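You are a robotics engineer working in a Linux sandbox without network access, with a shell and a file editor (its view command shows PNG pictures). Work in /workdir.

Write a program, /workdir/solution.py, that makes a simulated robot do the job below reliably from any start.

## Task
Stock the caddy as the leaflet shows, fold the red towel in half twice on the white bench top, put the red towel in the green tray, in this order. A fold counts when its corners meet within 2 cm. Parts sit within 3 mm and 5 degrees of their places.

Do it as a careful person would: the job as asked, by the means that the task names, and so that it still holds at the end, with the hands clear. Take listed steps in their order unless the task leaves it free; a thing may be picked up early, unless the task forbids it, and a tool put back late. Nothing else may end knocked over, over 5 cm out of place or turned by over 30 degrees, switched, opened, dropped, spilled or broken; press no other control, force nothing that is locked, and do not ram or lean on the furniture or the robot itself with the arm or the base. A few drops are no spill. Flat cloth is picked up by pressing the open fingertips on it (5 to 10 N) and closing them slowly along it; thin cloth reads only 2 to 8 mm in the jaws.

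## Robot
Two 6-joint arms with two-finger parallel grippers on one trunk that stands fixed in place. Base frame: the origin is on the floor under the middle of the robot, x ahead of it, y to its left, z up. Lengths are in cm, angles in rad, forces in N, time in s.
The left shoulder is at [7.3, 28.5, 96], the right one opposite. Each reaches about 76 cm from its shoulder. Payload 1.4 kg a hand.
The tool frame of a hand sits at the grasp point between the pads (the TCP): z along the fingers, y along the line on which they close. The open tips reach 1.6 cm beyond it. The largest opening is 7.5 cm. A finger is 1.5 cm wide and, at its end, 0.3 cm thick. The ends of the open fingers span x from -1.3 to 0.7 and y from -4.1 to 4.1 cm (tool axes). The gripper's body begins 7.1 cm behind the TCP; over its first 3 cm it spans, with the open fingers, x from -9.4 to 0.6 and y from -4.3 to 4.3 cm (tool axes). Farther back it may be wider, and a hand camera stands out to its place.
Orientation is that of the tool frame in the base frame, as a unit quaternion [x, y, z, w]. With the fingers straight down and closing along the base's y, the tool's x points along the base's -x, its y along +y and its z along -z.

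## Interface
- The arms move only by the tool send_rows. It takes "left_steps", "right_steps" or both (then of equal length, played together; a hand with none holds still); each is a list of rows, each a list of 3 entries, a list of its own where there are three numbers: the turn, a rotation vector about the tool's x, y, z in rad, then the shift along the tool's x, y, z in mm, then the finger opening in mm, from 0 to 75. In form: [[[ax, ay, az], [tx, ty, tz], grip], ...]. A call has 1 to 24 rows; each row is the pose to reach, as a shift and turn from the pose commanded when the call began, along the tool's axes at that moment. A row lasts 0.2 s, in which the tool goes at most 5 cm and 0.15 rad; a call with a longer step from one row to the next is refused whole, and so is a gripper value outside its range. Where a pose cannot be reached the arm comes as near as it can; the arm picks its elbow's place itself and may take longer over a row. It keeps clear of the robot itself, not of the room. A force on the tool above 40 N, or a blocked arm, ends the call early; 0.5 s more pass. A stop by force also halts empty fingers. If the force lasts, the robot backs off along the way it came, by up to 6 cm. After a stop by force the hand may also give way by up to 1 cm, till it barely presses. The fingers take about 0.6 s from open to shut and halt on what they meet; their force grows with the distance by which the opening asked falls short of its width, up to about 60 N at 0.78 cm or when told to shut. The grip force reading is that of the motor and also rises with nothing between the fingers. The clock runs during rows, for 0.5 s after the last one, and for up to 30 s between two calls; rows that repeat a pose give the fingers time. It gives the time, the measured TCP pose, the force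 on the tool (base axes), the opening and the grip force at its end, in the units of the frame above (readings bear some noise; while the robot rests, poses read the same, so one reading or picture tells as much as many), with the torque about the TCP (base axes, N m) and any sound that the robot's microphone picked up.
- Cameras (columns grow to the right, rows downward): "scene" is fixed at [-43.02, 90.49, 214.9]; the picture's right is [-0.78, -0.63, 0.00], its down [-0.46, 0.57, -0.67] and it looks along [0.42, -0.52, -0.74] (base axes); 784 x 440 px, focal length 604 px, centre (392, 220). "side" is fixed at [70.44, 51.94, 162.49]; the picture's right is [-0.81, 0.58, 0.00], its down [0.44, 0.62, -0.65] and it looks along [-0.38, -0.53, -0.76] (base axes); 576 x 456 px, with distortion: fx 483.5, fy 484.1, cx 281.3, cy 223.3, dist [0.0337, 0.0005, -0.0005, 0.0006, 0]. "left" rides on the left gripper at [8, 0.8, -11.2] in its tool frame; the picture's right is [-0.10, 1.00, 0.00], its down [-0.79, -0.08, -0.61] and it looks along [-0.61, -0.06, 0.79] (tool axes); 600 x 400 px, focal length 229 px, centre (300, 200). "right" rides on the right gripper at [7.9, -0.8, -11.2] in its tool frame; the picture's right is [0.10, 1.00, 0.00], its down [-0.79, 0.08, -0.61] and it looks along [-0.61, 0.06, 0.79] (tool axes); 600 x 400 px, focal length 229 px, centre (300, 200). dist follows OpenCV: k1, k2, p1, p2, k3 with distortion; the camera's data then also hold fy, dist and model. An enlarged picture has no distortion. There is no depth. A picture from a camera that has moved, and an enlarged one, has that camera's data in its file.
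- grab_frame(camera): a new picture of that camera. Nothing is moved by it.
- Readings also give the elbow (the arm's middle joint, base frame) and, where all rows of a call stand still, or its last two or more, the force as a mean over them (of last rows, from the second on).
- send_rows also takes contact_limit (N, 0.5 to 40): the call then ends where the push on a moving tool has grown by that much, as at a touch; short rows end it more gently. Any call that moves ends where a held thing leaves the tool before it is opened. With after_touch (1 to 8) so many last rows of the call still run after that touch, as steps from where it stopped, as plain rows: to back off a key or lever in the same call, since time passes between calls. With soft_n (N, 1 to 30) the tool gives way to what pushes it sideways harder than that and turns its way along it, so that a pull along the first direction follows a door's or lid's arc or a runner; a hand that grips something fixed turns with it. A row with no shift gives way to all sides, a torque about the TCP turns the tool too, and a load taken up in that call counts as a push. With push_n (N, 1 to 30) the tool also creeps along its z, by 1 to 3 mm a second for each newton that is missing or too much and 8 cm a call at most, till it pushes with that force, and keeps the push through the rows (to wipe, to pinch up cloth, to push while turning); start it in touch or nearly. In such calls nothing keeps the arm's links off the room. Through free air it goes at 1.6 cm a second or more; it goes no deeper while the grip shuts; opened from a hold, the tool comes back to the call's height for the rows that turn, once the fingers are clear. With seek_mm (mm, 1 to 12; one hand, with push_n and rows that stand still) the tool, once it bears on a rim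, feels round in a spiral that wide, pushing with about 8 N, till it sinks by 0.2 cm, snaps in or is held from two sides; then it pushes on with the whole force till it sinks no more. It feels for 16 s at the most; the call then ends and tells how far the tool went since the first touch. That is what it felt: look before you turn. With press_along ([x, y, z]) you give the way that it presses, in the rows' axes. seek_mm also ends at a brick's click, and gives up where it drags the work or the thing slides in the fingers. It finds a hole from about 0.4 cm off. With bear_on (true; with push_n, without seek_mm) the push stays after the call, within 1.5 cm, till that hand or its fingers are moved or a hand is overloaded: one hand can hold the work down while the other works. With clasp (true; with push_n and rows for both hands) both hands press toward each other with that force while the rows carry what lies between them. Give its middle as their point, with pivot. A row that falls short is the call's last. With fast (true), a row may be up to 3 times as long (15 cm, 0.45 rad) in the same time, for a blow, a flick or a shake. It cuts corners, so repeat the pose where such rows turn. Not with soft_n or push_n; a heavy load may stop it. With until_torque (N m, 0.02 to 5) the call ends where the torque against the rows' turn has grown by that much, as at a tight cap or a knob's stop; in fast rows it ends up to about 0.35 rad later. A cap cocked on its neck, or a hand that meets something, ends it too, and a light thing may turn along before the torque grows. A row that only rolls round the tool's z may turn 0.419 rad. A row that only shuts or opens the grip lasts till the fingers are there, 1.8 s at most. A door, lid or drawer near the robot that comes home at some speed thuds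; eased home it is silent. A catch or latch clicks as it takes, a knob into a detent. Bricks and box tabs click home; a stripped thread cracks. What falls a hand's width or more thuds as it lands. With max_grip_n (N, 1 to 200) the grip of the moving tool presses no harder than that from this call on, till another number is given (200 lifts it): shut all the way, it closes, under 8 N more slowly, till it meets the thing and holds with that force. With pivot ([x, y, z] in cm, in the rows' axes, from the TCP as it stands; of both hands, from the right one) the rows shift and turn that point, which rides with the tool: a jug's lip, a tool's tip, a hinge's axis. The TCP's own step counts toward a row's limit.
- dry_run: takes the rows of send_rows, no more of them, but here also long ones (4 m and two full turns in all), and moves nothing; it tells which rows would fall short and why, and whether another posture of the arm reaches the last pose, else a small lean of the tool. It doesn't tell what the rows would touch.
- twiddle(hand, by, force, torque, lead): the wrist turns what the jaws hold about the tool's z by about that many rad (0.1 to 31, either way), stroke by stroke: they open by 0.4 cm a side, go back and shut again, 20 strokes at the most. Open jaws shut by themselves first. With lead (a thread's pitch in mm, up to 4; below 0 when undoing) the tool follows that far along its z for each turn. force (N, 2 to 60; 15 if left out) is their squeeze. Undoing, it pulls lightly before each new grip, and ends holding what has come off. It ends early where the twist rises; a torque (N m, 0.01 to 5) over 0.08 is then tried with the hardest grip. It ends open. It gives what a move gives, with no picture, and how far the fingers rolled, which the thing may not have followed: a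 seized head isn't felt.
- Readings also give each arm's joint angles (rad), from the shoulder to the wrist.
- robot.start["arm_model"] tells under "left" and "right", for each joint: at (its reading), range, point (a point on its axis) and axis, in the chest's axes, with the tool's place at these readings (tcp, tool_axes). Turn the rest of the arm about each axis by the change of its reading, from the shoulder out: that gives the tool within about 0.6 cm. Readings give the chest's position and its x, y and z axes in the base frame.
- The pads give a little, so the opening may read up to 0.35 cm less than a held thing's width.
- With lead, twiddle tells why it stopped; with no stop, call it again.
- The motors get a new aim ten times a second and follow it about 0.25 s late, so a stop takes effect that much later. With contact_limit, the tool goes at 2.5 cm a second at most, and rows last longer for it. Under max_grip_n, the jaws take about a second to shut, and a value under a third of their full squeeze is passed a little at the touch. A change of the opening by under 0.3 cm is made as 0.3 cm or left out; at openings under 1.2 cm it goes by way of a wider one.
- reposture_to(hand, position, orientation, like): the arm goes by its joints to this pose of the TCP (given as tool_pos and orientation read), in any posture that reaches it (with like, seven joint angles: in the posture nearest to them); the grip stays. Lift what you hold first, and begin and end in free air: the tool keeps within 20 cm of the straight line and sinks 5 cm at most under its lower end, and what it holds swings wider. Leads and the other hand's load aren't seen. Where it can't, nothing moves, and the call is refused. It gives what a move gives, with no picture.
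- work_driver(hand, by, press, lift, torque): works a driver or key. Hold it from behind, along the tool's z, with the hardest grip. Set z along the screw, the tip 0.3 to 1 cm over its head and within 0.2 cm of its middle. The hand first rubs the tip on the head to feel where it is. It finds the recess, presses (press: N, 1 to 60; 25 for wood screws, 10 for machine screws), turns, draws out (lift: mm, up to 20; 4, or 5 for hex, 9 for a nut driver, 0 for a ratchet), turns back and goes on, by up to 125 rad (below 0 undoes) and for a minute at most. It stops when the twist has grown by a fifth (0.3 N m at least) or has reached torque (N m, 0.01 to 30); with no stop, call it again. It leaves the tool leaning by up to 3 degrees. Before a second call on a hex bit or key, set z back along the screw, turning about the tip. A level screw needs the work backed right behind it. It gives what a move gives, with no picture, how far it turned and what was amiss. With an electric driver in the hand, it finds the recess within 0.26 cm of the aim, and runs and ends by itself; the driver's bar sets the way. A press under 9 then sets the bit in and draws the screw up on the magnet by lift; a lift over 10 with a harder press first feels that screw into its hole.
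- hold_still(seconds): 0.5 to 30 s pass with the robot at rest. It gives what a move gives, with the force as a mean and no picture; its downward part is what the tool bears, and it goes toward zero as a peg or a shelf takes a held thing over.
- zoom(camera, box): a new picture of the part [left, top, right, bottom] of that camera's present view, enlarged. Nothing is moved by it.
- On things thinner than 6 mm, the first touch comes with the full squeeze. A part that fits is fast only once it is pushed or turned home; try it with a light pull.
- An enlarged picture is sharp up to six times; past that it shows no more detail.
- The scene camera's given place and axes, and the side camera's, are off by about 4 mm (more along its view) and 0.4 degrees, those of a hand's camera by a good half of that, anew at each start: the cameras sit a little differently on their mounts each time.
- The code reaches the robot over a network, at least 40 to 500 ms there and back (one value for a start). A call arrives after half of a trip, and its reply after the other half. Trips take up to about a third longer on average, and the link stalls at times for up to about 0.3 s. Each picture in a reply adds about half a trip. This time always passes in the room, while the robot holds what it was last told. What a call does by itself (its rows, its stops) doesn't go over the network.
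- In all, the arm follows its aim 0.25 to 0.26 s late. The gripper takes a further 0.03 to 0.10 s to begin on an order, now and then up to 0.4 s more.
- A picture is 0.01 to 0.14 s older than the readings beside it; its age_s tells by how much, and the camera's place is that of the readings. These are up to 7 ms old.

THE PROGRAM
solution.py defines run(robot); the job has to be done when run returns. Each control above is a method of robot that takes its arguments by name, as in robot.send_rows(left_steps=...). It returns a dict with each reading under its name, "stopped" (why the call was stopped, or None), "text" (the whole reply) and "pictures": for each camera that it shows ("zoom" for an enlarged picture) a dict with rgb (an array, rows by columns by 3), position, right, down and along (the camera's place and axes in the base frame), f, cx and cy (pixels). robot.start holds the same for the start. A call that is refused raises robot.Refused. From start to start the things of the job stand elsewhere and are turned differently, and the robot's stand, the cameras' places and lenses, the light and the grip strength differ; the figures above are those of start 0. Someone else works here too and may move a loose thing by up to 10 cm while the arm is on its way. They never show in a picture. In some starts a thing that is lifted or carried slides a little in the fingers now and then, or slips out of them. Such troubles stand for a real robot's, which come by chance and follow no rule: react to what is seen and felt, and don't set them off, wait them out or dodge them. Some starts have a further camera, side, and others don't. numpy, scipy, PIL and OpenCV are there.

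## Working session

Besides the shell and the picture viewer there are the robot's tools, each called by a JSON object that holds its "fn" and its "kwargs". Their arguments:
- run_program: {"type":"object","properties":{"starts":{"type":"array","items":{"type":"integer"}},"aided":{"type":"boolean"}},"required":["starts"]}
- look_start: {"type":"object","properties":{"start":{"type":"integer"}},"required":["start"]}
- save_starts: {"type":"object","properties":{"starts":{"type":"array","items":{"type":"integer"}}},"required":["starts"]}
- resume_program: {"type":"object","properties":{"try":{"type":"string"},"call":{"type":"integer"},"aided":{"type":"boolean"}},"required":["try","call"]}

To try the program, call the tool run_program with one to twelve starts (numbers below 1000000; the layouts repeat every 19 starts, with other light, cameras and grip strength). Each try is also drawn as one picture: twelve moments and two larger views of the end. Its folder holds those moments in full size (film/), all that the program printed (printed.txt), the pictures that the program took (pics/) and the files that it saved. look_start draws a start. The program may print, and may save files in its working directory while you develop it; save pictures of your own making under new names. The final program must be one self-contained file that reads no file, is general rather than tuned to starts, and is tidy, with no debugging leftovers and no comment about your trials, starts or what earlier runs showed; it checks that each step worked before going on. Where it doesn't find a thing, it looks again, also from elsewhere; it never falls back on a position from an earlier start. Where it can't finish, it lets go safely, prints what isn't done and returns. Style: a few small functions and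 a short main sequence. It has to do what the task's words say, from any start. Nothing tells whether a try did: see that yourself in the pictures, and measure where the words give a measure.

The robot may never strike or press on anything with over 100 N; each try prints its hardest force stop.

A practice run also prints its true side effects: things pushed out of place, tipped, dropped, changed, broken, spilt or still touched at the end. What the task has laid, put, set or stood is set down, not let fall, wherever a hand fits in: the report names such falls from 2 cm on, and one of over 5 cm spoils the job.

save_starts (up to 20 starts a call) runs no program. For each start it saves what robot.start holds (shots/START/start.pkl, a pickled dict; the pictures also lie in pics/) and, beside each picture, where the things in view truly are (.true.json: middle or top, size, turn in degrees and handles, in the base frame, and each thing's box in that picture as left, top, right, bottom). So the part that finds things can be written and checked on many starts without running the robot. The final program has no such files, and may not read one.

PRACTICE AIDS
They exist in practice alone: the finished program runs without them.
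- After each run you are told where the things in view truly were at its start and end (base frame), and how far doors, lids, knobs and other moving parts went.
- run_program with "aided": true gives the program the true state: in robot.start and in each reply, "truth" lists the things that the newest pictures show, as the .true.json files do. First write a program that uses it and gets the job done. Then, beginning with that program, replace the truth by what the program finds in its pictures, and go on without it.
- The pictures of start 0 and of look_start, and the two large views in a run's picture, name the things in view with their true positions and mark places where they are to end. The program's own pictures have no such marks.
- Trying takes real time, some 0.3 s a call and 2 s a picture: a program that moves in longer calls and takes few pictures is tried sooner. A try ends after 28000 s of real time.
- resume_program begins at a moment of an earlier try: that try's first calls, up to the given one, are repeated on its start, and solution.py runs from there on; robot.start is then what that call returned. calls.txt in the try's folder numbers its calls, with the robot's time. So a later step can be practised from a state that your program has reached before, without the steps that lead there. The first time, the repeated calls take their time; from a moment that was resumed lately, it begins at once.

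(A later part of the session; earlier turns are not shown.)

{"fn": "run_program", "kwargs": {"starts": [18,2,0,15,9,12,14,7,3,4,6,8], "aided": true}}

```text
start 18: the program ran to its end; ended at 617 s after 392 calls; force stops 0; side effects: none; picture: runs/011_start18/film.png
truly, at the start (base frame, cm): signal horn middle [35.5, -13.9, 80.2], turned 36.0 degrees; sun lotion bottle middle [28.3, -29.0, 80.0], turned -43.0 degrees; sting spray can middle [19.9, -27.5, 79.4], turned 101.0 degrees; lesson wax block middle [21.9, -47.6, 76.7], turned -13.0 degrees; lesson wax block middle [39.0, -49.3, 76.7], turned -134.0 degrees; face zinc stick middle [25.2, -20.4, 77.5], turned 116.0 degrees; face zinc stick middle [23.0, -56.3, 77.5], turned -60.0 degrees; face zinc stick middle [28.0, -41.5, 77.5], turned 35.0 degrees; face zinc stick middle [21.7, -15.3, 77.5], turned 23.0 degrees; red towel middle [34.1, 9.0, 75.9], its own corners [[22.1, 9.0, 74.3], [36.6, 13.9, 74.3], [48.4, 10.4, 76.9], [27.1, -5.3, 74.3]], 34% lying open; white bench top top [51.6, 7.0, 74.0], turned -90.0 degrees; green tray top [34.6, 43.0, 74.4], turned -90.0 degrees; lesson caddy middle [43.1, -30.5, 75.5], turned -90.0 degrees
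truly, at the end (base frame, cm): signal horn middle [49.1, -23.5, 81.0], turned 55.0 degrees; sun lotion bottle middle [49.2, -30.6, 80.8], turned -124.0 degrees; sting spray can middle [49.2, -37.4, 80.2], turned 52.0 degrees; lesson wax block middle [42.9, -25.5, 77.5], turned -90.0 degrees; lesson wax block middle [42.9, -35.6, 77.5], turned 91.0 degrees; face zinc stick middle [37.2, -22.3, 78.3], turned 105.0 degrees; face zinc stick middle [37.1, -27.8, 78.3], turned 80.0 degrees; face zinc stick middle [37.1, -33.2, 78.3], turned 24.0 degrees; face zinc stick middle [37.2, -38.7, 78.3], turned -27.0 degrees; red towel middle [31.6, 48.8, 77.3], its own corners [[25.9, 38.7, 76.1], [37.7, 54.3, 74.3], [33.9, 50.7, 77.4], [26.9, 45.4, 75.2]], 19% lying open; white bench top top [51.6, 7.0, 74.0], turned -90.0 degrees; green tray top [34.6, 43.0, 74.4], turned -90.0 degrees; green tray middle [34.6, 43.0, 76.0], turned -90.0 degrees; lesson caddy middle [43.1, -30.5, 75.5], turned -90.0 degrees

start 2: the program ran to its end; ended at 725 s after 415 calls; force stops 0; side effects: none; picture: runs/011_start2/film.png
truly, at the start (base frame, cm): signal horn middle [48.0, -41.0, 80.2], turned -2.0 degrees; sun lotion bottle middle [49.1, -34.8, 80.0], turned -102.0 degrees; sting spray can middle [47.1, -13.6, 79.4], turned 85.0 degrees; lesson wax block middle [39.2, -48.1, 76.7], turned -73.0 degrees; lesson wax block middle [39.2, -31.9, 76.7], turned -6.0 degrees; face zinc stick middle [62.1, -49.0, 77.5], turned -98.0 degrees; face zinc stick middle [55.6, -39.8, 77.5], turned -78.0 degrees; face zinc stick middle [45.9, -5.2, 77.5], turned 143.0 degrees; face zinc stick middle [49.4, -23.3, 77.5], turned 12.0 degrees; red towel middle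 [55.2, 14.5, 75.9], its own corners [[46.8, 23.9, 74.3], [59.9, 18.4, 74.3], [68.4, 6.9, 76.8], [41.1, 3.7, 74.3]], 37% lying open; white bench top top [71.6, 12.0, 74.0], turned -90.0 degrees; green tray top [54.6, 48.0, 74.4], turned -90.0 degrees
truly, at the end (base frame, cm): signal horn middle [69.1, -18.5, 81.0], turned -22.0 degrees; sun lotion bottle middle [69.2, -25.6, 80.8], turned -32.0 degrees; sting spray can middle [69.0, -32.6, 80.2], turned 64.0 degrees; lesson wax block middle [63.0, -20.5, 77.5], turned 90.0 degrees; lesson wax block middle [63.0, -30.4, 77.5], turned 90.0 degrees; face zinc stick middle [57.1, -17.4, 78.3], turned -18.0 degrees; face zinc stick middle [57.1, -22.9, 78.3], turned -18.0 degrees; face zinc stick middle [57.1, -28.1, 78.3], turned 163.0 degrees; face zinc stick middle [57.2, -33.5, 78.3], turned 2.0 degrees; red towel middle [54.4, 48.1, 75.7], its own corners [[67.6, 55.7, 74.9], [60.8, 51.7, 74.7], [58.7, 56.7, 75.3], [64.8, 53.7, 76.3]], 30% lying open; white bench top top [71.6, 12.0, 74.0], turned -90.0 degrees; green tray top [54.6, 48.0, 74.4], turned -90.0 degrees; green tray middle [54.6, 48.0, 76.0], turned -90.0 degrees

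start 0: the program ran to its end; ended at 540 s after 363 calls; force stops 0; side effects: none; picture: runs/011_start0/film.png
truly, at the start (base frame, cm): signal horn middle [30.0, -32.8, 80.2], turned 179.0 degrees; sun lotion bottle middle [25.6, -50.3, 80.0], turned -160.0 degrees; sting spray can middle [26.9, -41.4, 79.4], turned -7.0 degrees; lesson wax block middle [27.7, -61.5, 76.7], turned -65.0 degrees; lesson wax block middle [34.0, -41.8, 76.7], turned 98.0 degrees; face zinc stick middle [46.4, -61.5, 77.5], turned 45.0 degrees; face zinc stick middle [42.3, -55.6, 77.5], turned -101.0 degrees; face zinc stick middle [32.7, -23.3, 77.5], turned 30.0 degrees; face zinc stick middle [28.1, -11.9, 77.5], turned -30.0 degrees; red towel middle [45.8, -2.7, 75.9], its own corners [[34.5, 2.8, 74.3], [49.3, 1.8, 74.3], [60.0, -5.6, 77.5], [35.0, -15.9, 74.3]], 35% lying open; white bench top top [56.6, -3.0, 74.0], turned -90.0 degrees; green tray top [39.6, 33.0, 74.4], turned -90.0 degrees; green tray middle [39.6, 33.0, 76.0], turned -90.0 degrees; lesson caddy middle [48.1, -40.5, 75.5], turned -90.0 degrees
truly, at the end (base frame, cm): signal horn middle [54.1, -33.4, 81.0], turned -123.0 degrees; sun lotion bottle middle [54.2, -40.6, 80.8], turned -149.0 degrees; sting spray can middle [54.2, -47.6, 80.2], turned 43.0 degrees; lesson wax block middle [48.0, -35.6, 77.5], turned 90.0 degrees; lesson wax block middle [47.8, -45.5, 77.5], turned 90.0 degrees; face zinc stick middle [42.2, -32.3, 78.3], turned 135.0 degrees; face zinc stick middle [42.1, -37.8, 78.3], turned -140.0 degrees; face zinc stick middle [42.2, -43.3, 78.3], turned -49.0 degrees; face zinc stick middle [42.1, -48.5, 78.3], turned -100.0 degrees; red towel middle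 [39.6, 31.1, 75.9], its own corners [[28.1, 37.5, 74.7], [29.1, 38.9, 75.0], [43.9, 27.0, 74.7], [35.4, 32.7, 74.8]], 27% lying open; white bench top top [56.6, -3.0, 74.0], turned -90.0 degrees; green tray top [39.6, 33.0, 74.4], turned -90.0 degrees; green tray middle [39.6, 33.0, 76.0], turned -90.0 degrees; lesson caddy middle [48.1, -40.5, 75.5], turned -90.0 degrees

start 15: the program ran to its end; ended at 475 s after 334 calls; force stops 0; side effects: none; picture: runs/011_start15/film.png
truly, at the start (base frame, cm): signal horn middle [57.0, -63.2, 80.2], turned -17.0 degrees; sun lotion bottle middle [35.2, -32.7, 80.0], turned -14.0 degrees; sting spray can middle [35.6, -14.5, 79.4], turned 152.0 degrees; lesson wax block middle [36.3, -60.8, 76.7], turned 34.0 degrees; lesson wax block middle [36.0, -50.8, 76.7], turned 144.0 degrees; face zinc stick middle [39.8, -26.4, 77.5], turned 78.0 degrees; face zinc stick middle [45.7, -47.6, 77.5], turned -92.0 degrees; face zinc stick middle [54.3, -21.0, 77.5], turned 85.0 degrees; face zinc stick middle [38.8, -39.4, 77.5], turned 140.0 degrees; red towel middle [53.0, 1.1, 75.9], its own corners [[43.6, 9.2, 74.3], [57.8, 4.8, 74.5], [66.7, -5.2, 76.5], [40.0, -9.5, 74.3]], 36% lying open; white bench top top [66.6, -3.0, 74.0], turned -90.0 degrees; green tray top [49.6, 33.0, 74.4], turned -90.0 degrees; lesson caddy middle [58.1, -40.5, 75.5], turned -90.0 degrees
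truly, at the end (base frame, cm): signal horn middle [64.1, -33.6, 81.0], turned -29.0 degrees; sun lotion bottle middle [64.0, -40.6, 80.8], turned -23.0 degrees; sting spray can middle [64.2, -47.5, 80.2], turned 101.0 degrees; lesson wax block middle [35.4, -56.9, 75.1], turned 30.0 degrees; lesson wax block middle [57.9, -45.6, 77.5], turned -90.0 degrees; face zinc stick middle [39.8, -26.4, 77.5], turned 78.0 degrees; face zinc stick middle [45.7, -47.6, 77.5], turned -92.0 degrees; face zinc stick middle [54.3, -21.0, 77.5], turned 85.0 degrees; face zinc stick middle [38.8, -39.4, 77.5], turned 140.0 degrees; red towel middle [50.0, 26.0, 75.8], its own corners [[54.5, 9.4, 75.1], [54.5, 10.3, 74.4], [41.6, 22.8, 74.8], [38.0, 26.5, 75.0]], 38% lying open; white bench top top [66.6, -3.0, 74.0], turned -90.0 degrees; green tray top [49.6, 33.0, 74.4], turned -90.0 degrees; green tray middle [49.6, 33.0, 76.0], turned -90.0 degrees; lesson caddy middle [58.1, -40.5, 75.5], turned -90.0 degrees

start 9: the program ran to its end; ended at 578 s after 393 calls; force stops 0; side effects: none; picture: runs/011_start9/film.png
truly, at the start (base frame, cm): signal horn middle [38.7, -54.1, 80.2], turned -73.0 degrees; sun lotion bottle middle [44.3, -31.6, 80.0], turned -82.0 degrees; sting spray can middle [50.0, -12.8, 79.4], turned 165.0 degrees; lesson wax block middle [41.9, -38.0, 76.7], turned 168.0 degrees; lesson wax block middle [31.9, -51.6, 76.7], turned 93.0 degrees; face zinc stick middle [36.2, -12.0, 77.5], turned -86.0 degrees; face zinc stick middle [34.7, -39.4, 77.5], turned 97.0 degrees; face zinc stick middle [35.2, -21.0, 77.5], turned -105.0 degrees; face zinc stick middle [44.3, -44.9, 77.5], turned 17.0 degrees; red towel middle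 [56.5, 1.9, 75.9], its own corners [[45.3, 7.5, 74.3], [59.9, 6.4, 74.3], [71.1, -0.8, 76.7], [46.1, -11.1, 74.9]], 34% lying open; white bench top top [66.6, 7.0, 74.0], turned -90.0 degrees; green tray top [49.6, 43.0, 74.4], turned -90.0 degrees
truly, at the end (base frame, cm): signal horn middle [64.1, -23.5, 81.0], turned -72.0 degrees; sun lotion bottle middle [64.1, -30.6, 80.8], turned -92.0 degrees; sting spray can middle [64.2, -37.4, 80.2], turned 135.0 degrees; lesson wax block middle [58.0, -25.4, 77.5], turned -90.0 degrees; lesson wax block middle [58.0, -35.5, 77.5], turned 90.0 degrees; face zinc stick middle [52.2, -22.3, 78.3], turned -66.0 degrees; face zinc stick middle [52.1, -27.8, 78.3], turned 167.0 degrees; face zinc stick middle [52.2, -33.1, 78.3], turned -75.0 degrees; face zinc stick middle [52.2, -38.6, 78.3], turned 27.0 degrees; red towel middle [53.1, 35.9, 76.1], its own corners [[59.7, 19.6, 74.9], [60.0, 21.0, 74.3], [42.5, 34.1, 74.7], [39.9, 36.9, 74.8]], 35% lying open; white bench top top [66.6, 7.0, 74.0], turned -90.0 degrees; green tray top [49.6, 43.0, 74.4], turned -90.0 degrees; green tray middle [49.6, 43.0, 76.0], turned -90.0 degrees; lesson caddy middle [58.1, -30.5, 75.5], turned -90.0 degrees

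start 12: the program ran to its end; ended at 664 s after 489 calls; force stops 0; side effects: none; picture: runs/011_start12/film.png
truly, at the start (base frame, cm): signal horn middle [42.2, -22.7, 80.2], turned -140.0 degrees; sun lotion bottle middle [35.0, -12.1, 80.0], turned -17.0 degrees; sting spray can middle [42.6, -30.6, 79.4], turned -157.0 degrees; lesson wax block middle [45.6, -51.7, 76.7], turned 0.0 degrees; lesson wax block middle [40.3, -58.3, 76.7], turned -18.0 degrees; face zinc stick middle [35.9, -35.8, 77.5], turned -29.0 degrees; face zinc stick middle [35.3, -28.2, 77.5], turned 68.0 degrees; face zinc stick middle [50.8, -46.2, 77.5], turned 177.0 degrees; face zinc stick middle [37.1, -48.0, 77.5], turned -131.0 degrees; red towel middle [45.8, 10.5, 75.9], its own corners [[37.5, 19.6, 74.3], [50.9, 14.3, 74.5], [59.2, 3.1, 76.4], [32.0, -0.1, 74.3]], 37% lying open; white bench top top [66.6, 7.0, 74.0], turned -90.0 degrees; green tray top [49.6, 43.0, 74.4], turned -90.0 degrees; lesson caddy middle [58.1, -30.5, 75.5], turned -90.0 degrees
truly, at the end (base frame, cm): signal horn middle [64.2, -23.5, 81.0], turned 169.0 degrees; sun lotion bottle middle [64.2, -30.4, 80.8], turned -46.0 degrees; sting spray can middle [64.0, -37.4, 80.2], turned 133.0 degrees; lesson wax block middle [58.0, -25.6, 77.5], turned -90.0 degrees; lesson wax block middle [57.9, -35.5, 77.5], turned -90.0 degrees; face zinc stick middle [52.2, -22.4, 78.3], turned 31.0 degrees; face zinc stick middle [52.2, -27.7, 78.3], turned 118.0 degrees; face zinc stick middle [52.1, -33.1, 78.3], turned -113.0 degrees; face zinc stick middle [52.1, -38.5, 78.3], turned -111.0 degrees; red towel middle [56.4, 42.8, 76.8], its own corners [[40.0, 53.0, 74.7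], [42.0, 49.4, 74.7], [56.6, 34.9, 75.4], [54.8, 31.6, 78.3]], 30% lying open; white bench top top [66.6, 7.0, 74.0], turned -90.0 degrees; green tray top [49.6, 43.0, 74.4], turned -90.0 degrees; green tray middle [49.6, 43.0, 76.0], turned -90.0 degrees; lesson caddy middle [58.1, -30.5, 75.5], turned -90.0 degrees

start 14: the program ran to its end; ended at 604 s after 440 calls; force stops 0; side effects: none; picture: runs/011_start14/film.png
truly, at the start (base frame, cm): signal horn middle [43.3, -12.6, 80.2], turned -166.0 degrees; sun lotion bottle middle [63.1, -47.1, 80.0], turned -152.0 degrees; sting spray can middle [32.6, -24.3, 79.4], turned -164.0 degrees; lesson wax block middle [37.0, -44.2, 76.7], turned 133.0 degrees; lesson wax block middle [43.4, -34.7, 76.7], turned -57.0 degrees; face zinc stick middle [39.0, -52.4, 77.5], turned 159.0 degrees; face zinc stick middle [43.8, -57.8, 77.5], turned -163.0 degrees; face zinc stick middle [36.6, -15.2, 77.5], turned 141.0 degrees; face zinc stick middle [38.9, -26.7, 77.5], turned -63.0 degrees; red towel middle [49.7, 10.8, 75.9], its own corners [[39.4, 17.3, 74.3], [53.8, 15.2, 74.3], [64.1, 7.6, 76.7], [38.7, -1.4, 74.3]], 34% lying open; white bench top top [66.6, 7.0, 74.0], turned -90.0 degrees; green tray top [49.6, 43.0, 74.4], turned -90.0 degrees
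truly, at the end (base frame, cm): signal horn middle [64.2, -23.6, 81.0], turned 122.0 degrees; sun lotion bottle middle [64.1, -30.5, 80.8], turned -143.0 degrees; sting spray can middle [64.1, -37.4, 80.2], turned 167.0 degrees; lesson wax block middle [57.9, -25.5, 77.5], turned -90.0 degrees; lesson wax block middle [57.9, -35.5, 77.5], turned -90.0 degrees; face zinc stick middle [52.1, -22.4, 78.3], turned -121.0 degrees; face zinc stick middle [52.2, -27.8, 78.3], turned -116.0 degrees; face zinc stick middle [52.1, -33.2, 78.3], turned 161.0 degrees; face zinc stick middle [52.1, -38.6, 78.3], turned -83.0 degrees; red towel middle [48.6, 42.8, 75.9], its own corners [[35.8, 46.5, 76.0], [36.9, 48.3, 76.1], [52.3, 50.8, 74.7], [36.6, 47.8, 74.7]], 26% lying open; white bench top top [66.6, 7.0, 74.0], turned -90.0 degrees; green tray top [49.6, 43.0, 74.4], turned -90.0 degrees; green tray middle [49.6, 43.0, 76.0], turned -90.0 degrees; lesson caddy middle [58.1, -30.5, 75.5], turned -90.0 degrees

start 7: the program ran to its end; ended at 615 s after 370 calls; force stops 1, the hardest at 40 N; side effects: none; picture: runs/011_start7/film.png
truly, at the start (base frame, cm): signal horn middle [27.5, -32.1, 80.2], turned -82.0 degrees; sun lotion bottle middle [25.0, -56.0, 80.0], turned 168.0 degrees; sting spray can middle [32.9, -12.7, 79.4], turned 54.0 degrees; lesson wax block middle [43.5, -47.1, 76.7], turned 180.0 degrees; lesson wax block middle [29.0, -45.0, 76.7], turned -90.0 degrees; face zinc stick middle [38.2, -56.7, 77.5], turned -64.0 degrees; face zinc stick middle [42.7, -10.5, 77.5], turned 8.0 degrees; face zinc stick middle [32.9, -36.7, 77.5], turned -6.0 degrees; face zinc stick middle [34.0, -31.5, 77.5], turned -72.0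 degrees; red towel middle [37.6, 8.1, 75.9], its own corners [[25.4, 10.2, 74.3], [39.5, 13.5, 74.3], [51.8, 11.1, 76.9], [32.7, -7.9, 74.3]], 35% lying open; white bench top top [56.6, 7.0, 74.0], turned -90.0 degrees; green tray top [39.6, 43.0, 74.4], turned -90.0 degrees; lesson caddy middle [48.1, -30.5, 75.5], turned -90.0 degrees
truly, at the end (base frame, cm): signal horn middle [54.0, -23.6, 81.0], turned -63.0 degrees; sun lotion bottle middle [54.2, -30.5, 80.8], turned -112.0 degrees; sting spray can middle [54.0, -37.5, 80.2], turned 13.0 degrees; lesson wax block middle [48.0, -25.5, 77.5], turned -90.0 degrees; lesson wax block middle [47.8, -35.5, 77.5], turned -90.0 degrees; face zinc stick middle [42.2, -22.4, 78.3], turned 76.0 degrees; face zinc stick middle [42.2, -27.7, 78.3], turned 27.0 degrees; face zinc stick middle [42.2, -33.1, 78.3], turned 54.0 degrees; face zinc stick middle [42.2, -38.6, 78.3], turned -122.0 degrees; red towel middle [39.0, 43.8, 75.6], its own corners [[50.5, 50.0, 74.8], [47.6, 46.1, 74.7], [46.9, 51.4, 74.8], [51.0, 47.6, 76.4]], 29% lying open; white bench top top [56.6, 7.0, 74.0], turned -90.0 degrees; green tray top [39.6, 43.0, 74.4], turned -90.0 degrees; green tray middle [39.6, 43.0, 76.0], turned -90.0 degrees; lesson caddy middle [48.1, -30.5, 75.5], turned -90.0 degrees

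start 3: the program ran to its end; ended at 510 s after 372 calls; force stops 0; side effects: none; picture: runs/011_start3/film.png
truly, at the start (base frame, cm): signal horn middle [55.0, -50.5, 80.2], turned 82.0 degrees; sun lotion bottle middle [29.5, -40.5, 80.0], turned -66.0 degrees; sting spray can middle [45.0, -17.4, 79.4], turned 161.0 degrees; lesson wax block middle [36.3, -56.0, 76.7], turned -13.0 degrees; lesson wax block middle [47.0, -56.2, 76.7], turned 26.0 degrees; face zinc stick middle [32.8, -22.7, 77.5], turned 66.0 degrees; face zinc stick middle [37.0, -50.9, 77.5], turned 178.0 degrees; face zinc stick middle [39.1, -26.4, 77.5], turned -71.0 degrees; face zinc stick middle [38.3, -15.5, 77.5], turned -157.0 degrees; red towel middle [41.6, 6.2, 75.9], its own corners [[29.4, 6.6, 74.3], [43.1, 11.7, 74.4], [54.7, 11.3, 77.2], [39.2, -10.8, 74.3]], 35% lying open; white bench top top [61.6, 2.0, 74.0], turned -90.0 degrees; green tray top [44.6, 38.0, 74.4], turned -90.0 degrees
truly, at the end (base frame, cm): signal horn middle [59.0, -28.4, 81.0], turned 153.0 degrees; sun lotion bottle middle [59.1, -35.4, 80.8], turned -86.0 degrees; sting spray can middle [59.2, -42.5, 80.2], turned 131.0 degrees; lesson wax block middle [52.9, -30.5, 77.5], turned -90.0 degrees; lesson wax block middle [53.0, -40.6, 77.5], turned -89.0 degrees; face zinc stick middle [47.2, -27.3, 78.3], turned 95.0 degrees; face zinc stick middle [47.2, -32.8, 78.3], turned 148.0 degrees; face zinc stick middle [47.1, -38.2, 78.3], turned -141.0 degrees; face zinc stick middle [47.2, -43.7, 78.3], turned 164.0 degrees; red towel middle [43.2, 37.0, 75.9], its own corners [[32.4, 44.8, 74.8], [33.0, 44.6, 77.1], [49.1, 39.1, 75.2], [35.4, 43.2, 74.6]], 26%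 lying open; white bench top top [61.6, 2.0, 74.0], turned -90.0 degrees; green tray top [44.6, 38.0, 74.4], turned -90.0 degrees; green tray middle [44.6, 38.0, 76.0], turned -90.0 degrees; lesson caddy middle [53.1, -35.5, 75.5], turned -90.0 degrees

start 4: the program ran to its end; ended at 679 s after 555 calls; force stops 0; side effects: none; picture: runs/011_start4/film.png
truly, at the start (base frame, cm): signal horn middle [37.5, -29.0, 80.2], turned -42.0 degrees; sun lotion bottle middle [36.4, -40.8, 80.0], turned -85.0 degrees; sting spray can middle [29.6, -12.5, 79.4], turned 164.0 degrees; lesson wax block middle [28.7, -48.3, 76.7], turned -90.0 degrees; lesson wax block middle [37.2, -52.1, 76.7], turned -45.0 degrees; face zinc stick middle [29.3, -36.3, 77.5], turned -22.0 degrees; face zinc stick middle [34.3, -62.0, 77.5], turned -163.0 degrees; face zinc stick middle [34.5, -21.0, 77.5], turned 174.0 degrees; face zinc stick middle [30.7, -29.6, 77.5], turned 35.0 degrees; red towel middle [44.9, 2.6, 76.0], its own corners [[33.6, 6.7, 74.3], [48.0, 7.5, 74.3], [59.5, 2.5, 76.8], [36.6, -12.5, 74.3]], 35% lying open; white bench top top [61.6, 2.0, 74.0], turned -90.0 degrees; green tray top [44.6, 38.0, 74.4], turned -90.0 degrees; lesson caddy middle [53.1, -35.5, 75.5], turned -90.0 degrees
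truly, at the end (base frame, cm): signal horn middle [59.0, -28.6, 81.0], turned 6.0 degrees; sun lotion bottle middle [59.0, -35.4, 80.8], turned -116.0 degrees; sting spray can middle [59.0, -42.4, 80.2], turned 114.0 degrees; lesson wax block middle [52.8, -30.5, 77.5], turned 90.0 degrees; lesson wax block middle [53.0, -40.4, 77.5], turned -90.0 degrees; face zinc stick middle [47.1, -27.3, 78.3], turned 68.0 degrees; face zinc stick middle [47.1, -32.8, 78.3], turned -122.0 degrees; face zinc stick middle [47.0, -38.2, 78.3], turned 84.0 degrees; face zinc stick middle [47.2, -43.5, 78.3], turned 16.0 degrees; red towel middle [48.7, 27.3, 76.6], its own corners [[34.5, 32.1, 74.7], [53.1, 32.9, 75.4], [48.4, 21.0, 74.3], [59.1, 18.2, 74.3]], 34% lying open; white bench top top [61.6, 2.0, 74.0], turned -90.0 degrees; green tray top [44.6, 38.0, 74.4], turned -90.0 degrees; green tray middle [44.6, 38.0, 76.0], turned -90.0 degrees; lesson caddy middle [53.1, -35.5, 75.5], turned -90.0 degrees

start 6: the program ran to its end; ended at 467 s after 312 calls; force stops 1, the hardest at 44 N; side effects: none; picture: runs/011_start6/film.png
truly, at the start (base frame, cm): signal horn middle [52.7, -9.4, 80.2], turned 132.0 degrees; sun lotion bottle middle [33.6, -32.4, 80.0], turned -128.0 degrees; sting spray can middle [33.2, -19.5, 79.4], turned -104.0 degrees; lesson wax block middle [36.1, -45.8, 76.7], turned -162.0 degrees; lesson wax block middle [24.0, -39.0, 76.7], turned -158.0 degrees; face zinc stick middle [24.5, -21.3, 77.5], turned 66.0 degrees; face zinc stick middle [50.5, -49.9, 77.5], turned 69.0 degrees; face zinc stick middle [27.6, -53.3, 77.5], turned -46.0 degrees; face zinc stick middle [37.5, -13.0, 77.5], turned 162.0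 degrees; red towel middle [42.2, 9.2, 76.0], its own corners [[30.9, 12.8, 74.3], [45.1, 14.2, 74.3], [56.7, 9.8, 76.4], [34.5, -5.5, 74.3]], 34% lying open; white bench top top [56.6, 7.0, 74.0], turned -90.0 degrees; green tray top [39.6, 43.0, 74.4], turned -90.0 degrees; lesson caddy middle [48.1, -30.5, 75.5], turned -90.0 degrees
truly, at the end (base frame, cm): signal horn middle [49.6, -27.8, 79.0], turned 109.0 degrees; sun lotion bottle middle [54.2, -30.6, 80.8], turned -179.0 degrees; sting spray can middle [54.0, -37.4, 80.2], turned -135.0 degrees; lesson wax block middle [36.1, -45.8, 76.7], turned -162.0 degrees; lesson wax block middle [24.0, -39.0, 76.7], turned -158.0 degrees; face zinc stick middle [24.5, -21.3, 77.5], turned 66.0 degrees; face zinc stick middle [50.5, -49.9, 77.5], turned 69.0 degrees; face zinc stick middle [27.6, -53.3, 77.5], turned -46.0 degrees; face zinc stick middle [29.4, -22.6, 75.3], turned 52.0 degrees; red towel middle [43.9, 39.4, 76.5], its own corners [[28.6, 47.2, 74.7], [41.3, 43.0, 74.7], [41.0, 34.9, 74.7], [28.9, 41.3, 74.8]], 33% lying open; white bench top top [56.6, 7.0, 74.0], turned -90.0 degrees; green tray top [39.6, 43.0, 74.4], turned -90.0 degrees; green tray middle [39.6, 43.0, 76.0], turned -90.0 degrees; lesson caddy middle [48.1, -30.5, 75.5], turned -90.0 degrees

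start 8: the program ran to its end; ended at 704 s after 475 calls; force stops 0; side effects: none; picture: runs/011_start8/film.png
truly, at the start (base frame, cm): signal horn middle [29.0, -46.8, 80.2], turned -169.0 degrees; sun lotion bottle middle [36.5, -45.5, 80.0], turned 46.0 degrees; sting spray can middle [38.5, -36.2, 79.4], turned -96.0 degrees; lesson wax block middle [36.0, -61.1, 76.7], turned 97.0 degrees; lesson wax block middle [56.2, -54.5, 76.7], turned -160.0 degrees; face zinc stick middle [38.1, -23.6, 77.5], turned -130.0 degrees; face zinc stick middle [29.3, -53.4, 77.5], turned 11.0 degrees; face zinc stick middle [30.0, -27.1, 77.5], turned 126.0 degrees; face zinc stick middle [31.9, -14.2, 77.5], turned -94.0 degrees; red towel middle [50.1, -4.3, 75.9], its own corners [[38.0, -3.3, 74.3], [52.2, 0.7, 74.3], [64.5, -1.6, 76.3], [44.6, -19.4, 74.3]], 34% lying open; white bench top top [61.6, 2.0, 74.0], turned -90.0 degrees; green tray top [44.6, 38.0, 74.4], turned -90.0 degrees; lesson caddy middle [53.1, -35.5, 75.5], turned -90.0 degrees
truly, at the end (base frame, cm): signal horn middle [59.0, -28.6, 81.0], turned -62.0 degrees; sun lotion bottle middle [59.2, -35.6, 80.8], turned 7.0 degrees; sting spray can middle [59.2, -42.5, 80.2], turned -97.0 degrees; lesson wax block middle [52.9, -30.5, 77.5], turned -89.0 degrees; lesson wax block middle [52.9, -41.0, 78.7], turned -89.0 degrees; face zinc stick middle [47.2, -27.3, 78.3], turned -91.0 degrees; face zinc stick middle [47.2, -32.7, 78.3], turned 111.0 degrees; face zinc stick middle [47.2, -38.2, 78.3], turned 26.0 degrees; face zinc stick middle [47.1, -43.5, 78.3], turned -144.0 degrees; red towel middle [50.4, 39.0, 76.4], its own corners [[34.9, 46.3, 74.7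], [31.1, 45.2, 74.7], [53.2, 28.1, 75.1], [53.5, 27.7, 77.9]], 33% lying open; white bench top top [61.6, 2.0, 74.0], turned -90.0 degrees; green tray top [44.6, 38.0, 74.4], turned -90.0 degrees; green tray middle [44.6, 38.0, 76.0], turned -90.0 degrees; lesson caddy middle [53.1, -35.5, 75.5], turned -90.0 degrees
```

```bash
cd /workdir/runs; for d in 011_start*; do echo "== $d"; grep -h "layout\|STOCKED\|FAILED\|F1\|F2\|END\|not flat\|flat1\|PUTBACK\|LOOKAGAIN\|REFIND\|STOP\|Error" $d/log.txt | cut -c1-190; done
```

```text
== 011_start0
[37 42 p12] layout 0 {'s': -1, 't': ('D', 7.3, 15, 6), 'op2': 5.5, 'w2': 11.2, 'drag': 0.5} [0.94 0.14]
[332 347 p52] STOCKED
[350 367 p56] STOP stopped in row 5 (left hand): the held thing left the tool; the commanded pose is now the measured one
[406 471 p61] flat1 w 7.49 7.49 24.2 16.5 75.5 | 53.1 18.4 74.6 | 53.9 -23.4 74.3 | 24.8 -23.7 74.3 0.97 75.5 tips
[406 471 p61] not flat
[434 524 p65] F1 [-0.7  0.2 -1. ] [-0.9 -0.1 -0.3]
[503 681 p75] F2 8.1 [[-2.0, 2.0, -0.1], [-0.9, 0.6, 0.9], [3.2, -4.1, -0.1], [-0.2, 1.4, -0.6]]
[540 887 p82] END 19.0 [[-6.0, 3.5, -0.1], [-5.0, 4.9, 0.2], [9.8, -7.0, -0.1], [1.3, -1.3, 0.0]] K [-5.54  0.98]
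== 011_start12
[36 38 p11] layout 12 {'s': -1, 't': ('C', 0, 0, 6.5), 'op2': 5.5, 'w2': 10.6, 'drag': 1} [-0.46 -0.01]
[460 471 p65] STOCKED
[522 595 p74] flat1 w 7.49 7.5 32.2 27.6 74.3 | 57.4 30.5 74.8 | 61.2 -11.1 74.3 | 31.9 -12.9 74.4 0.95 76.9 tips
[522 595 p74] not flat
[560 669 p78] F1 [ 4.  -3.2 -1.1] [-1.3 -3.7 -0.5]
[595 813 p80] STOP stopped in row 7 (left hand): the held thing left the tool; the commanded pose is now the measured one
[619 974 p88] F2 8.8 [[4.6, -0.2, -0.4], [-3.1, 2.6, 1.1], [1.0, -5.2, -0.2], [-2.5, 2.9, -0.4]]
[663 1187 p95] END 26.0 [[-8.4, 10.7, -1.1], [-6.4, 7.2, -1.1], [8.3, -7.3, -0.4], [6.5, -10.6, 2.5]] K [-1.38 -0.84]
== 011_start14
[41 43 p11] layout 14 {'s': -1, 't': ('D', 5, 30, 7), 'op2': 6.5, 'w2': 11.2, 'drag': 0.5} [-0.28  0.21]
[122 127 p24] LOOKAGAIN horn [0.2  0.55]
[415 426 p59] STOCKED
[474 531 p68] flat1 w 7.46 7.46 33.3 25.8 75.1 | 62.2 25.9 74.7 | 61.3 -15.9 74.3 | 32.2 -14.4 74.3 0.96 75.4 tips
[474 531 p68] not flat
[503 584 p72] F1 [-0.8  0.3 -0.9] [-0.7  0.1 -0.4]
[534 648 p74] STOP stopped in row 9 (left hand): the held thing left the tool; the commanded pose is now the measured one
[566 819 p82] F2 6.2 [[-1.5, 1.9, -0.2], [-0.1, 0.3, 1.1], [2.1, -3.2, -0.2], [-0.5, 0.9, -0.7]]
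[604 1015 p89] END 17.1 [[-4.6, -1.8, 0.6], [-3.5, -0.0, 0.7], [11.9, 2.4, -0.7], [-3.8, -0.5, -0.7]] K [-9.02  5.46]
== 011_start15
[32 39 p11] layout 15 {'s': 1, 't': ('D', 5, 15, 6), 'op2': 5.5, 'w2': 10.6, 'drag': 0.5} [0.35 0.26]
[192 198 p31] STOP stopped in row 5 (right hand): the held thing left the tool; the commanded pose is now the measured one
[212 217 p35] STOP stopped in row 6 (right hand): the held thing left the tool; the commanded pose is now the measured one
[242 249 p46] LOOKAGAIN teal None
[271 280 p57] LOOKAGAIN teal None
[289 301 p66] FAILED the teal thing is not in its pocket
[349 406 p75] flat1 w 7.49 7.49 31.2 17.4 75.0 | 60.0 20.8 74.6 | 61.1 -20.4 77.0 | 32.8 -23.1 74.3 0.97 77.0 tips
[349 406 p75] not flat
[375 451 p79] F1 [-1.1 -0.4 -0.7] [-0.5 -0.4 -0.3]
[436 570 p89] F2 4.6 [[-1.5, -0.5, -0.1], [-1.5, 0.9, -0.2], [2.9, 1.0, -0.2], [0.0, -1.4, 0.5]]
[475 651 p96] END 23.8 [[7.4, -7.8, 0.3], [7.4, -6.9, -0.4], [-5.6, 5.5, -0.0], [-9.2, 9.2, 0.2]] K [ -2.56 -15.86]
== 011_start18
[41 44 p12] layout 18 {'s': -1, 't': ('D', 5, 30, 7), 'op2': 5.5, 'w2': 11.2, 'drag': 1} [ 0.24 -0.05]
[410 409 p55] STOCKED
[476 545 p64] flat1 w 7.5 7.47 37.5 15.4 74.4 | 55.2 16.2 74.7 | 49.0 5.3 74.3 | 37.0 3.4 74.5 0.26 81.7 tips
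[476 545 p64] not flat
[483 548 p64] NOTE left  proached as far as the arm can: row 5 (row 5: the arm would meet the other arm; short by 1.4 cm and 0.052 rad) flat1
[483 548 p64] NOTE right approached as far as the arm can: row 5 (row 5: the arm would meet the other arm; short by 0.4 cm and 0.0 rad) flat1
[484 549 p64] STOP stopped in row 1 (left hand): the arm was blocked (hand on the other arm); the commanded pose is now the measu
[486 551 p64] NOTE left  approached as far as the arm can: row 5 (row 5: the arm would meet the other arm; short by 1.4 cm and 0.0 rad) flat1
[486 551 p64] NOTE right approached as far as the arm can: row 5 (row 5: the arm would meet the other arm; short by 1.0 cm and 0.0 rad) flat1
[502 571 p68] F1 [-17.5  -0.3  -0.3] [-12.1  -2.1   0.2]
[539 614 p70] STOP stopped in row 4 (left hand): the held thing left the tool; the commanded pose is now the measured one
[571 770 p78] F2 14.9 [[-3.6, -0.7, -0.5], [4.9, 8.7, -0.5], [2.8, -6.1, 1.6], [-4.0, -1.9, -0.5]]
[616 1039 p85] END 19.6 [[-5.2, -8.6, 0.3], [6.6, 7.0, -1.5], [2.8, 3.4, 1.7], [-4.2, -1.9, -0.5]] K [-3.5   4.28]
== 011_start2
[50 48 p11] layout 2 {'s': 1, 't': ('A', 7.3, 30, 7), 'op2': 5.5, 'w2': 11.2, 'drag': 1} [-0.17 -0.03]
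[491 472 p56] STOCKED
[571 616 p65] flat1 w 7.44 7.5 37.3 31.3 74.5 | 61.8 34.5 74.7 | 65.8 -6.9 74.3 | 36.7 -9.4 74.3 0.9 77.5 tips
[571 616 p65] not flat
[606 687 p69] F1 [ 4.4 -1.9 -0.8] [-0.6 -4.1 -0.4]
[680 1083 p79] F2 10.9 [[2.9, -2.3, -0.1], [-6.2, -2.2, -0.5], [2.3, 4.7, 0.5], [0.9, -0.2, 0.2]]
[723 1246 p86] END 9.0 [[4.6, 1.2, -0.4], [-2.2, -2.7, -0.6], [-4.3, 2.3, -0.0], [1.8, -0.8, 1.0]] K [8.45 6.47]
== 011_start3
[35 38 p11] layout 3 {'s': -1, 't': ('D', 7.3, 15, 6), 'op2': 6.5, 'w2': 11.2, 'drag': 1} [-0.2  -0.05]
[322 357 p51] STOCKED
[386 489 p60] flat1 w 7.48 7.52 26.4 21.0 74.4 | 55.0 23.6 74.8 | 56.8 -18.0 74.3 | 27.7 -19.3 74.3 0.98 75.0 tips
[414 551 p64] F1 [ 1.6 -0.6 -0.9] [-0.9 -0.8  0.2]
[447 620 p66] STOP stopped in row 7 (left hand): the held thing left the tool; the commanded pose is now the measured one
[475 716 p74] F2 5.1 [[0.1, 2.4, -0.5], [-0.2, 0.9, 1.8], [1.1, -2.6, -0.5], [-1.0, -0.6, -0.7]]
[510 912 p81] END 17.6 [[-5.1, 1.9, -0.6], [-4.5, 1.7, 1.7], [11.6, -3.8, -0.2], [-2.1, 0.3, -0.8]] K [-7.19  4.89]
== 011_start4
[32 36 p11] layout 4 {'s': 1, 't': ('D', 5, 15, 6), 'op2': 6.5, 'w2': 10.6, 'drag': 1} [-0.34 -0.02]
[427 476 p60] PUTBACK green
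[500 556 p71] STOCKED
[515 576 p75] STOP stopped in row 4 (left hand): the held thing left the tool; the commanded pose is now the measured one
[554 662 p80] flat1 w 7.47 7.5 27.4 20.7 75.6 | 56.0 21.7 74.6 | 56.7 -20.0 74.3 | 27.8 -19.4 74.9 0.96 75.7 tips
[554 662 p80] not flat
[564 675 p80] STOP stopped in row 7 (left hand): the held thing left the tool; the commanded pose is now the measured one
[583 737 p84] F1 [-0.5  0.4 -0.9] [-0.7  0.2 -0.3]
[634 1097 p94] F2 5.1 [[-1.7, -1.8, -0.6], [-0.6, -0.1, -0.6], [2.1, 1.5, 0.5], [0.2, 0.5, 0.7]]
[679 1260 p101] END 28.3 [[-14.3, 6.0, 0.0], [4.3, 6.9, 0.7], [-0.4, -5.1, -0.4], [10.3, -7.8, -0.4]] K [  4.15 -11.97]
== 011_start6
[31 36 p11] layout 6 {'s': 1, 't': ('E', 5, 0, 5.5), 'op2': 6.5, 'w2': 10.6, 'drag': 0.5} [0.17 0.01]
[91 105 p22] STOP stopped in row 7 (right hand): the held thing left the tool; the commanded pose is now the measured one
[266 300 p74] FAILED the horn thing is not in its pocket
[329 403 p83] flat1 w 7.51 7.45 24.6 25.2 75.1 | 53.6 26.2 74.6 | 52.5 -15.5 74.3 | 24.3 -14.5 74.3 0.95 76.5 tips
[329 403 p83] not flat
[336 410 p83] STOP stopped in row 3 (right hand): the force on the tool passed its limit at 44 N (the readings are from after the
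[356 434 p87] F1 [-29.   -0.9   0.5] [-28.5   1.    0. ]
[429 582 p97] F2 24.2 [[-10.3, 3.9, 0.0], [5.5, 2.1, 0.0], [11.5, -6.6, 0.0], [-6.6, 0.6, 0.0]]
[467 673 p104] END 17.5 [[-6.3, 5.6, -0.0], [6.4, 1.4, -0.0], [6.0, -6.7, -0.0], [-6.1, -0.3, 0.1]] K [-4.56 -1.34]
== 011_start7
[37 39 p11] layout 7 {'s': 1, 't': ('A', 7.3, 30, 7), 'op2': 6.5, 'w2': 11.2, 'drag': 0.5} [ 0.34 -0.03]
[397 407 p52] STOCKED
[469 553 p61] flat1 w 7.5 7.47 24.2 26.6 74.4 | 50.0 30.3 74.8 | 52.5 -11.5 74.3 | 23.2 -13.8 74.6 0.96 76.7 tips
[469 553 p61] not flat
[501 606 p65] F1 [ 5.7 -2.4 -1. ] [-1.  -2.7 -0.3]
[572 879 p75] F2 7.6 [[1.1, -0.7, -0.0], [-4.3, -0.2, -0.2], [2.9, 2.3, 0.0], [0.4, -1.3, 0.2]]
[586 899 p76] STOP stopped in row 2 (left hand): the force on the tool passed its limit at 40 N (the readings are from after the 
[614 1076 p82] END 5.6 [[1.5, 1.2, -0.4], [-1.4, -2.7, -0.5], [-2.1, 2.6, -0.4], [2.0, -1.2, 1.2]] K [9.52 5.8 ]
== 011_start8
[38 40 p11] layout 8 {'s': -1, 't': ('C', 0, 0, 6.5), 'op2': 6.5, 'w2': 10.6, 'drag': 0.5} [-0.7  -0.07]
[499 562 p78] STOCKED
[576 733 p87] flat1 w 7.48 7.5 27.5 14.0 75.6 | 51.0 14.6 74.6 | 53.9 -20.5 74.3 | 26.4 -11.8 74.3 0.73 77.0 tips
[576 733 p87] not flat
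[604 864 p91] F1 [-6.5 -5.9 -0.3] [1.5 5.3 0. ]
[664 1125 p101] F2 7.6 [[-1.9, 2.8, -0.2], [2.7, 1.7, -0.0], [1.2, -4.2, 0.6], [-1.9, -0.3, -0.3]]
[704 1294 p108] END 28.4 [[-8.2, 9.5, -0.9], [-12.0, 8.4, -0.9], [10.0, -8.8, -0.5], [10.3, -9.2, 2.3]] K [-1.29 -1.1 ]
== 011_start9
[38 40 p11] layout 9 {'s': 1, 't': ('E', 5, 0, 5.5), 'op2': 5.5, 'w2': 10.6, 'drag': 1} [ 0.21 -0.26]
[336 347 p51] LOOKAGAIN pink [-0.56 -0.79]
[363 372 p54] STOCKED
[430 485 p63] flat1 w 7.5 7.49 32.8 25.7 74.9 | 62.0 27.0 74.6 | 61.3 -14.9 74.3 | 32.3 -14.3 74.3 0.98 75.1 tips
[464 547 p67] F1 [-0.8 -0.3 -1. ] [-0.5 -0.  -0.4]
[495 612 p69] STOP stopped in row 8 (right hand): the held thing left the tool; the commanded pose is now the measured one
[530 723 p77] F2 4.2 [[-1.0, -0.7, -0.3], [-0.8, 1.1, -0.3], [2.6, 1.1, -0.3], [-0.7, -1.5, 0.9]]
[577 975 p84] END 26.3 [[9.2, -8.3, 0.2], [9.5, -6.9, -0.4], [-8.0, 6.2, 0.0], [-10.6, 9.0, 0.1]] K [  0.9  -15.12]
```

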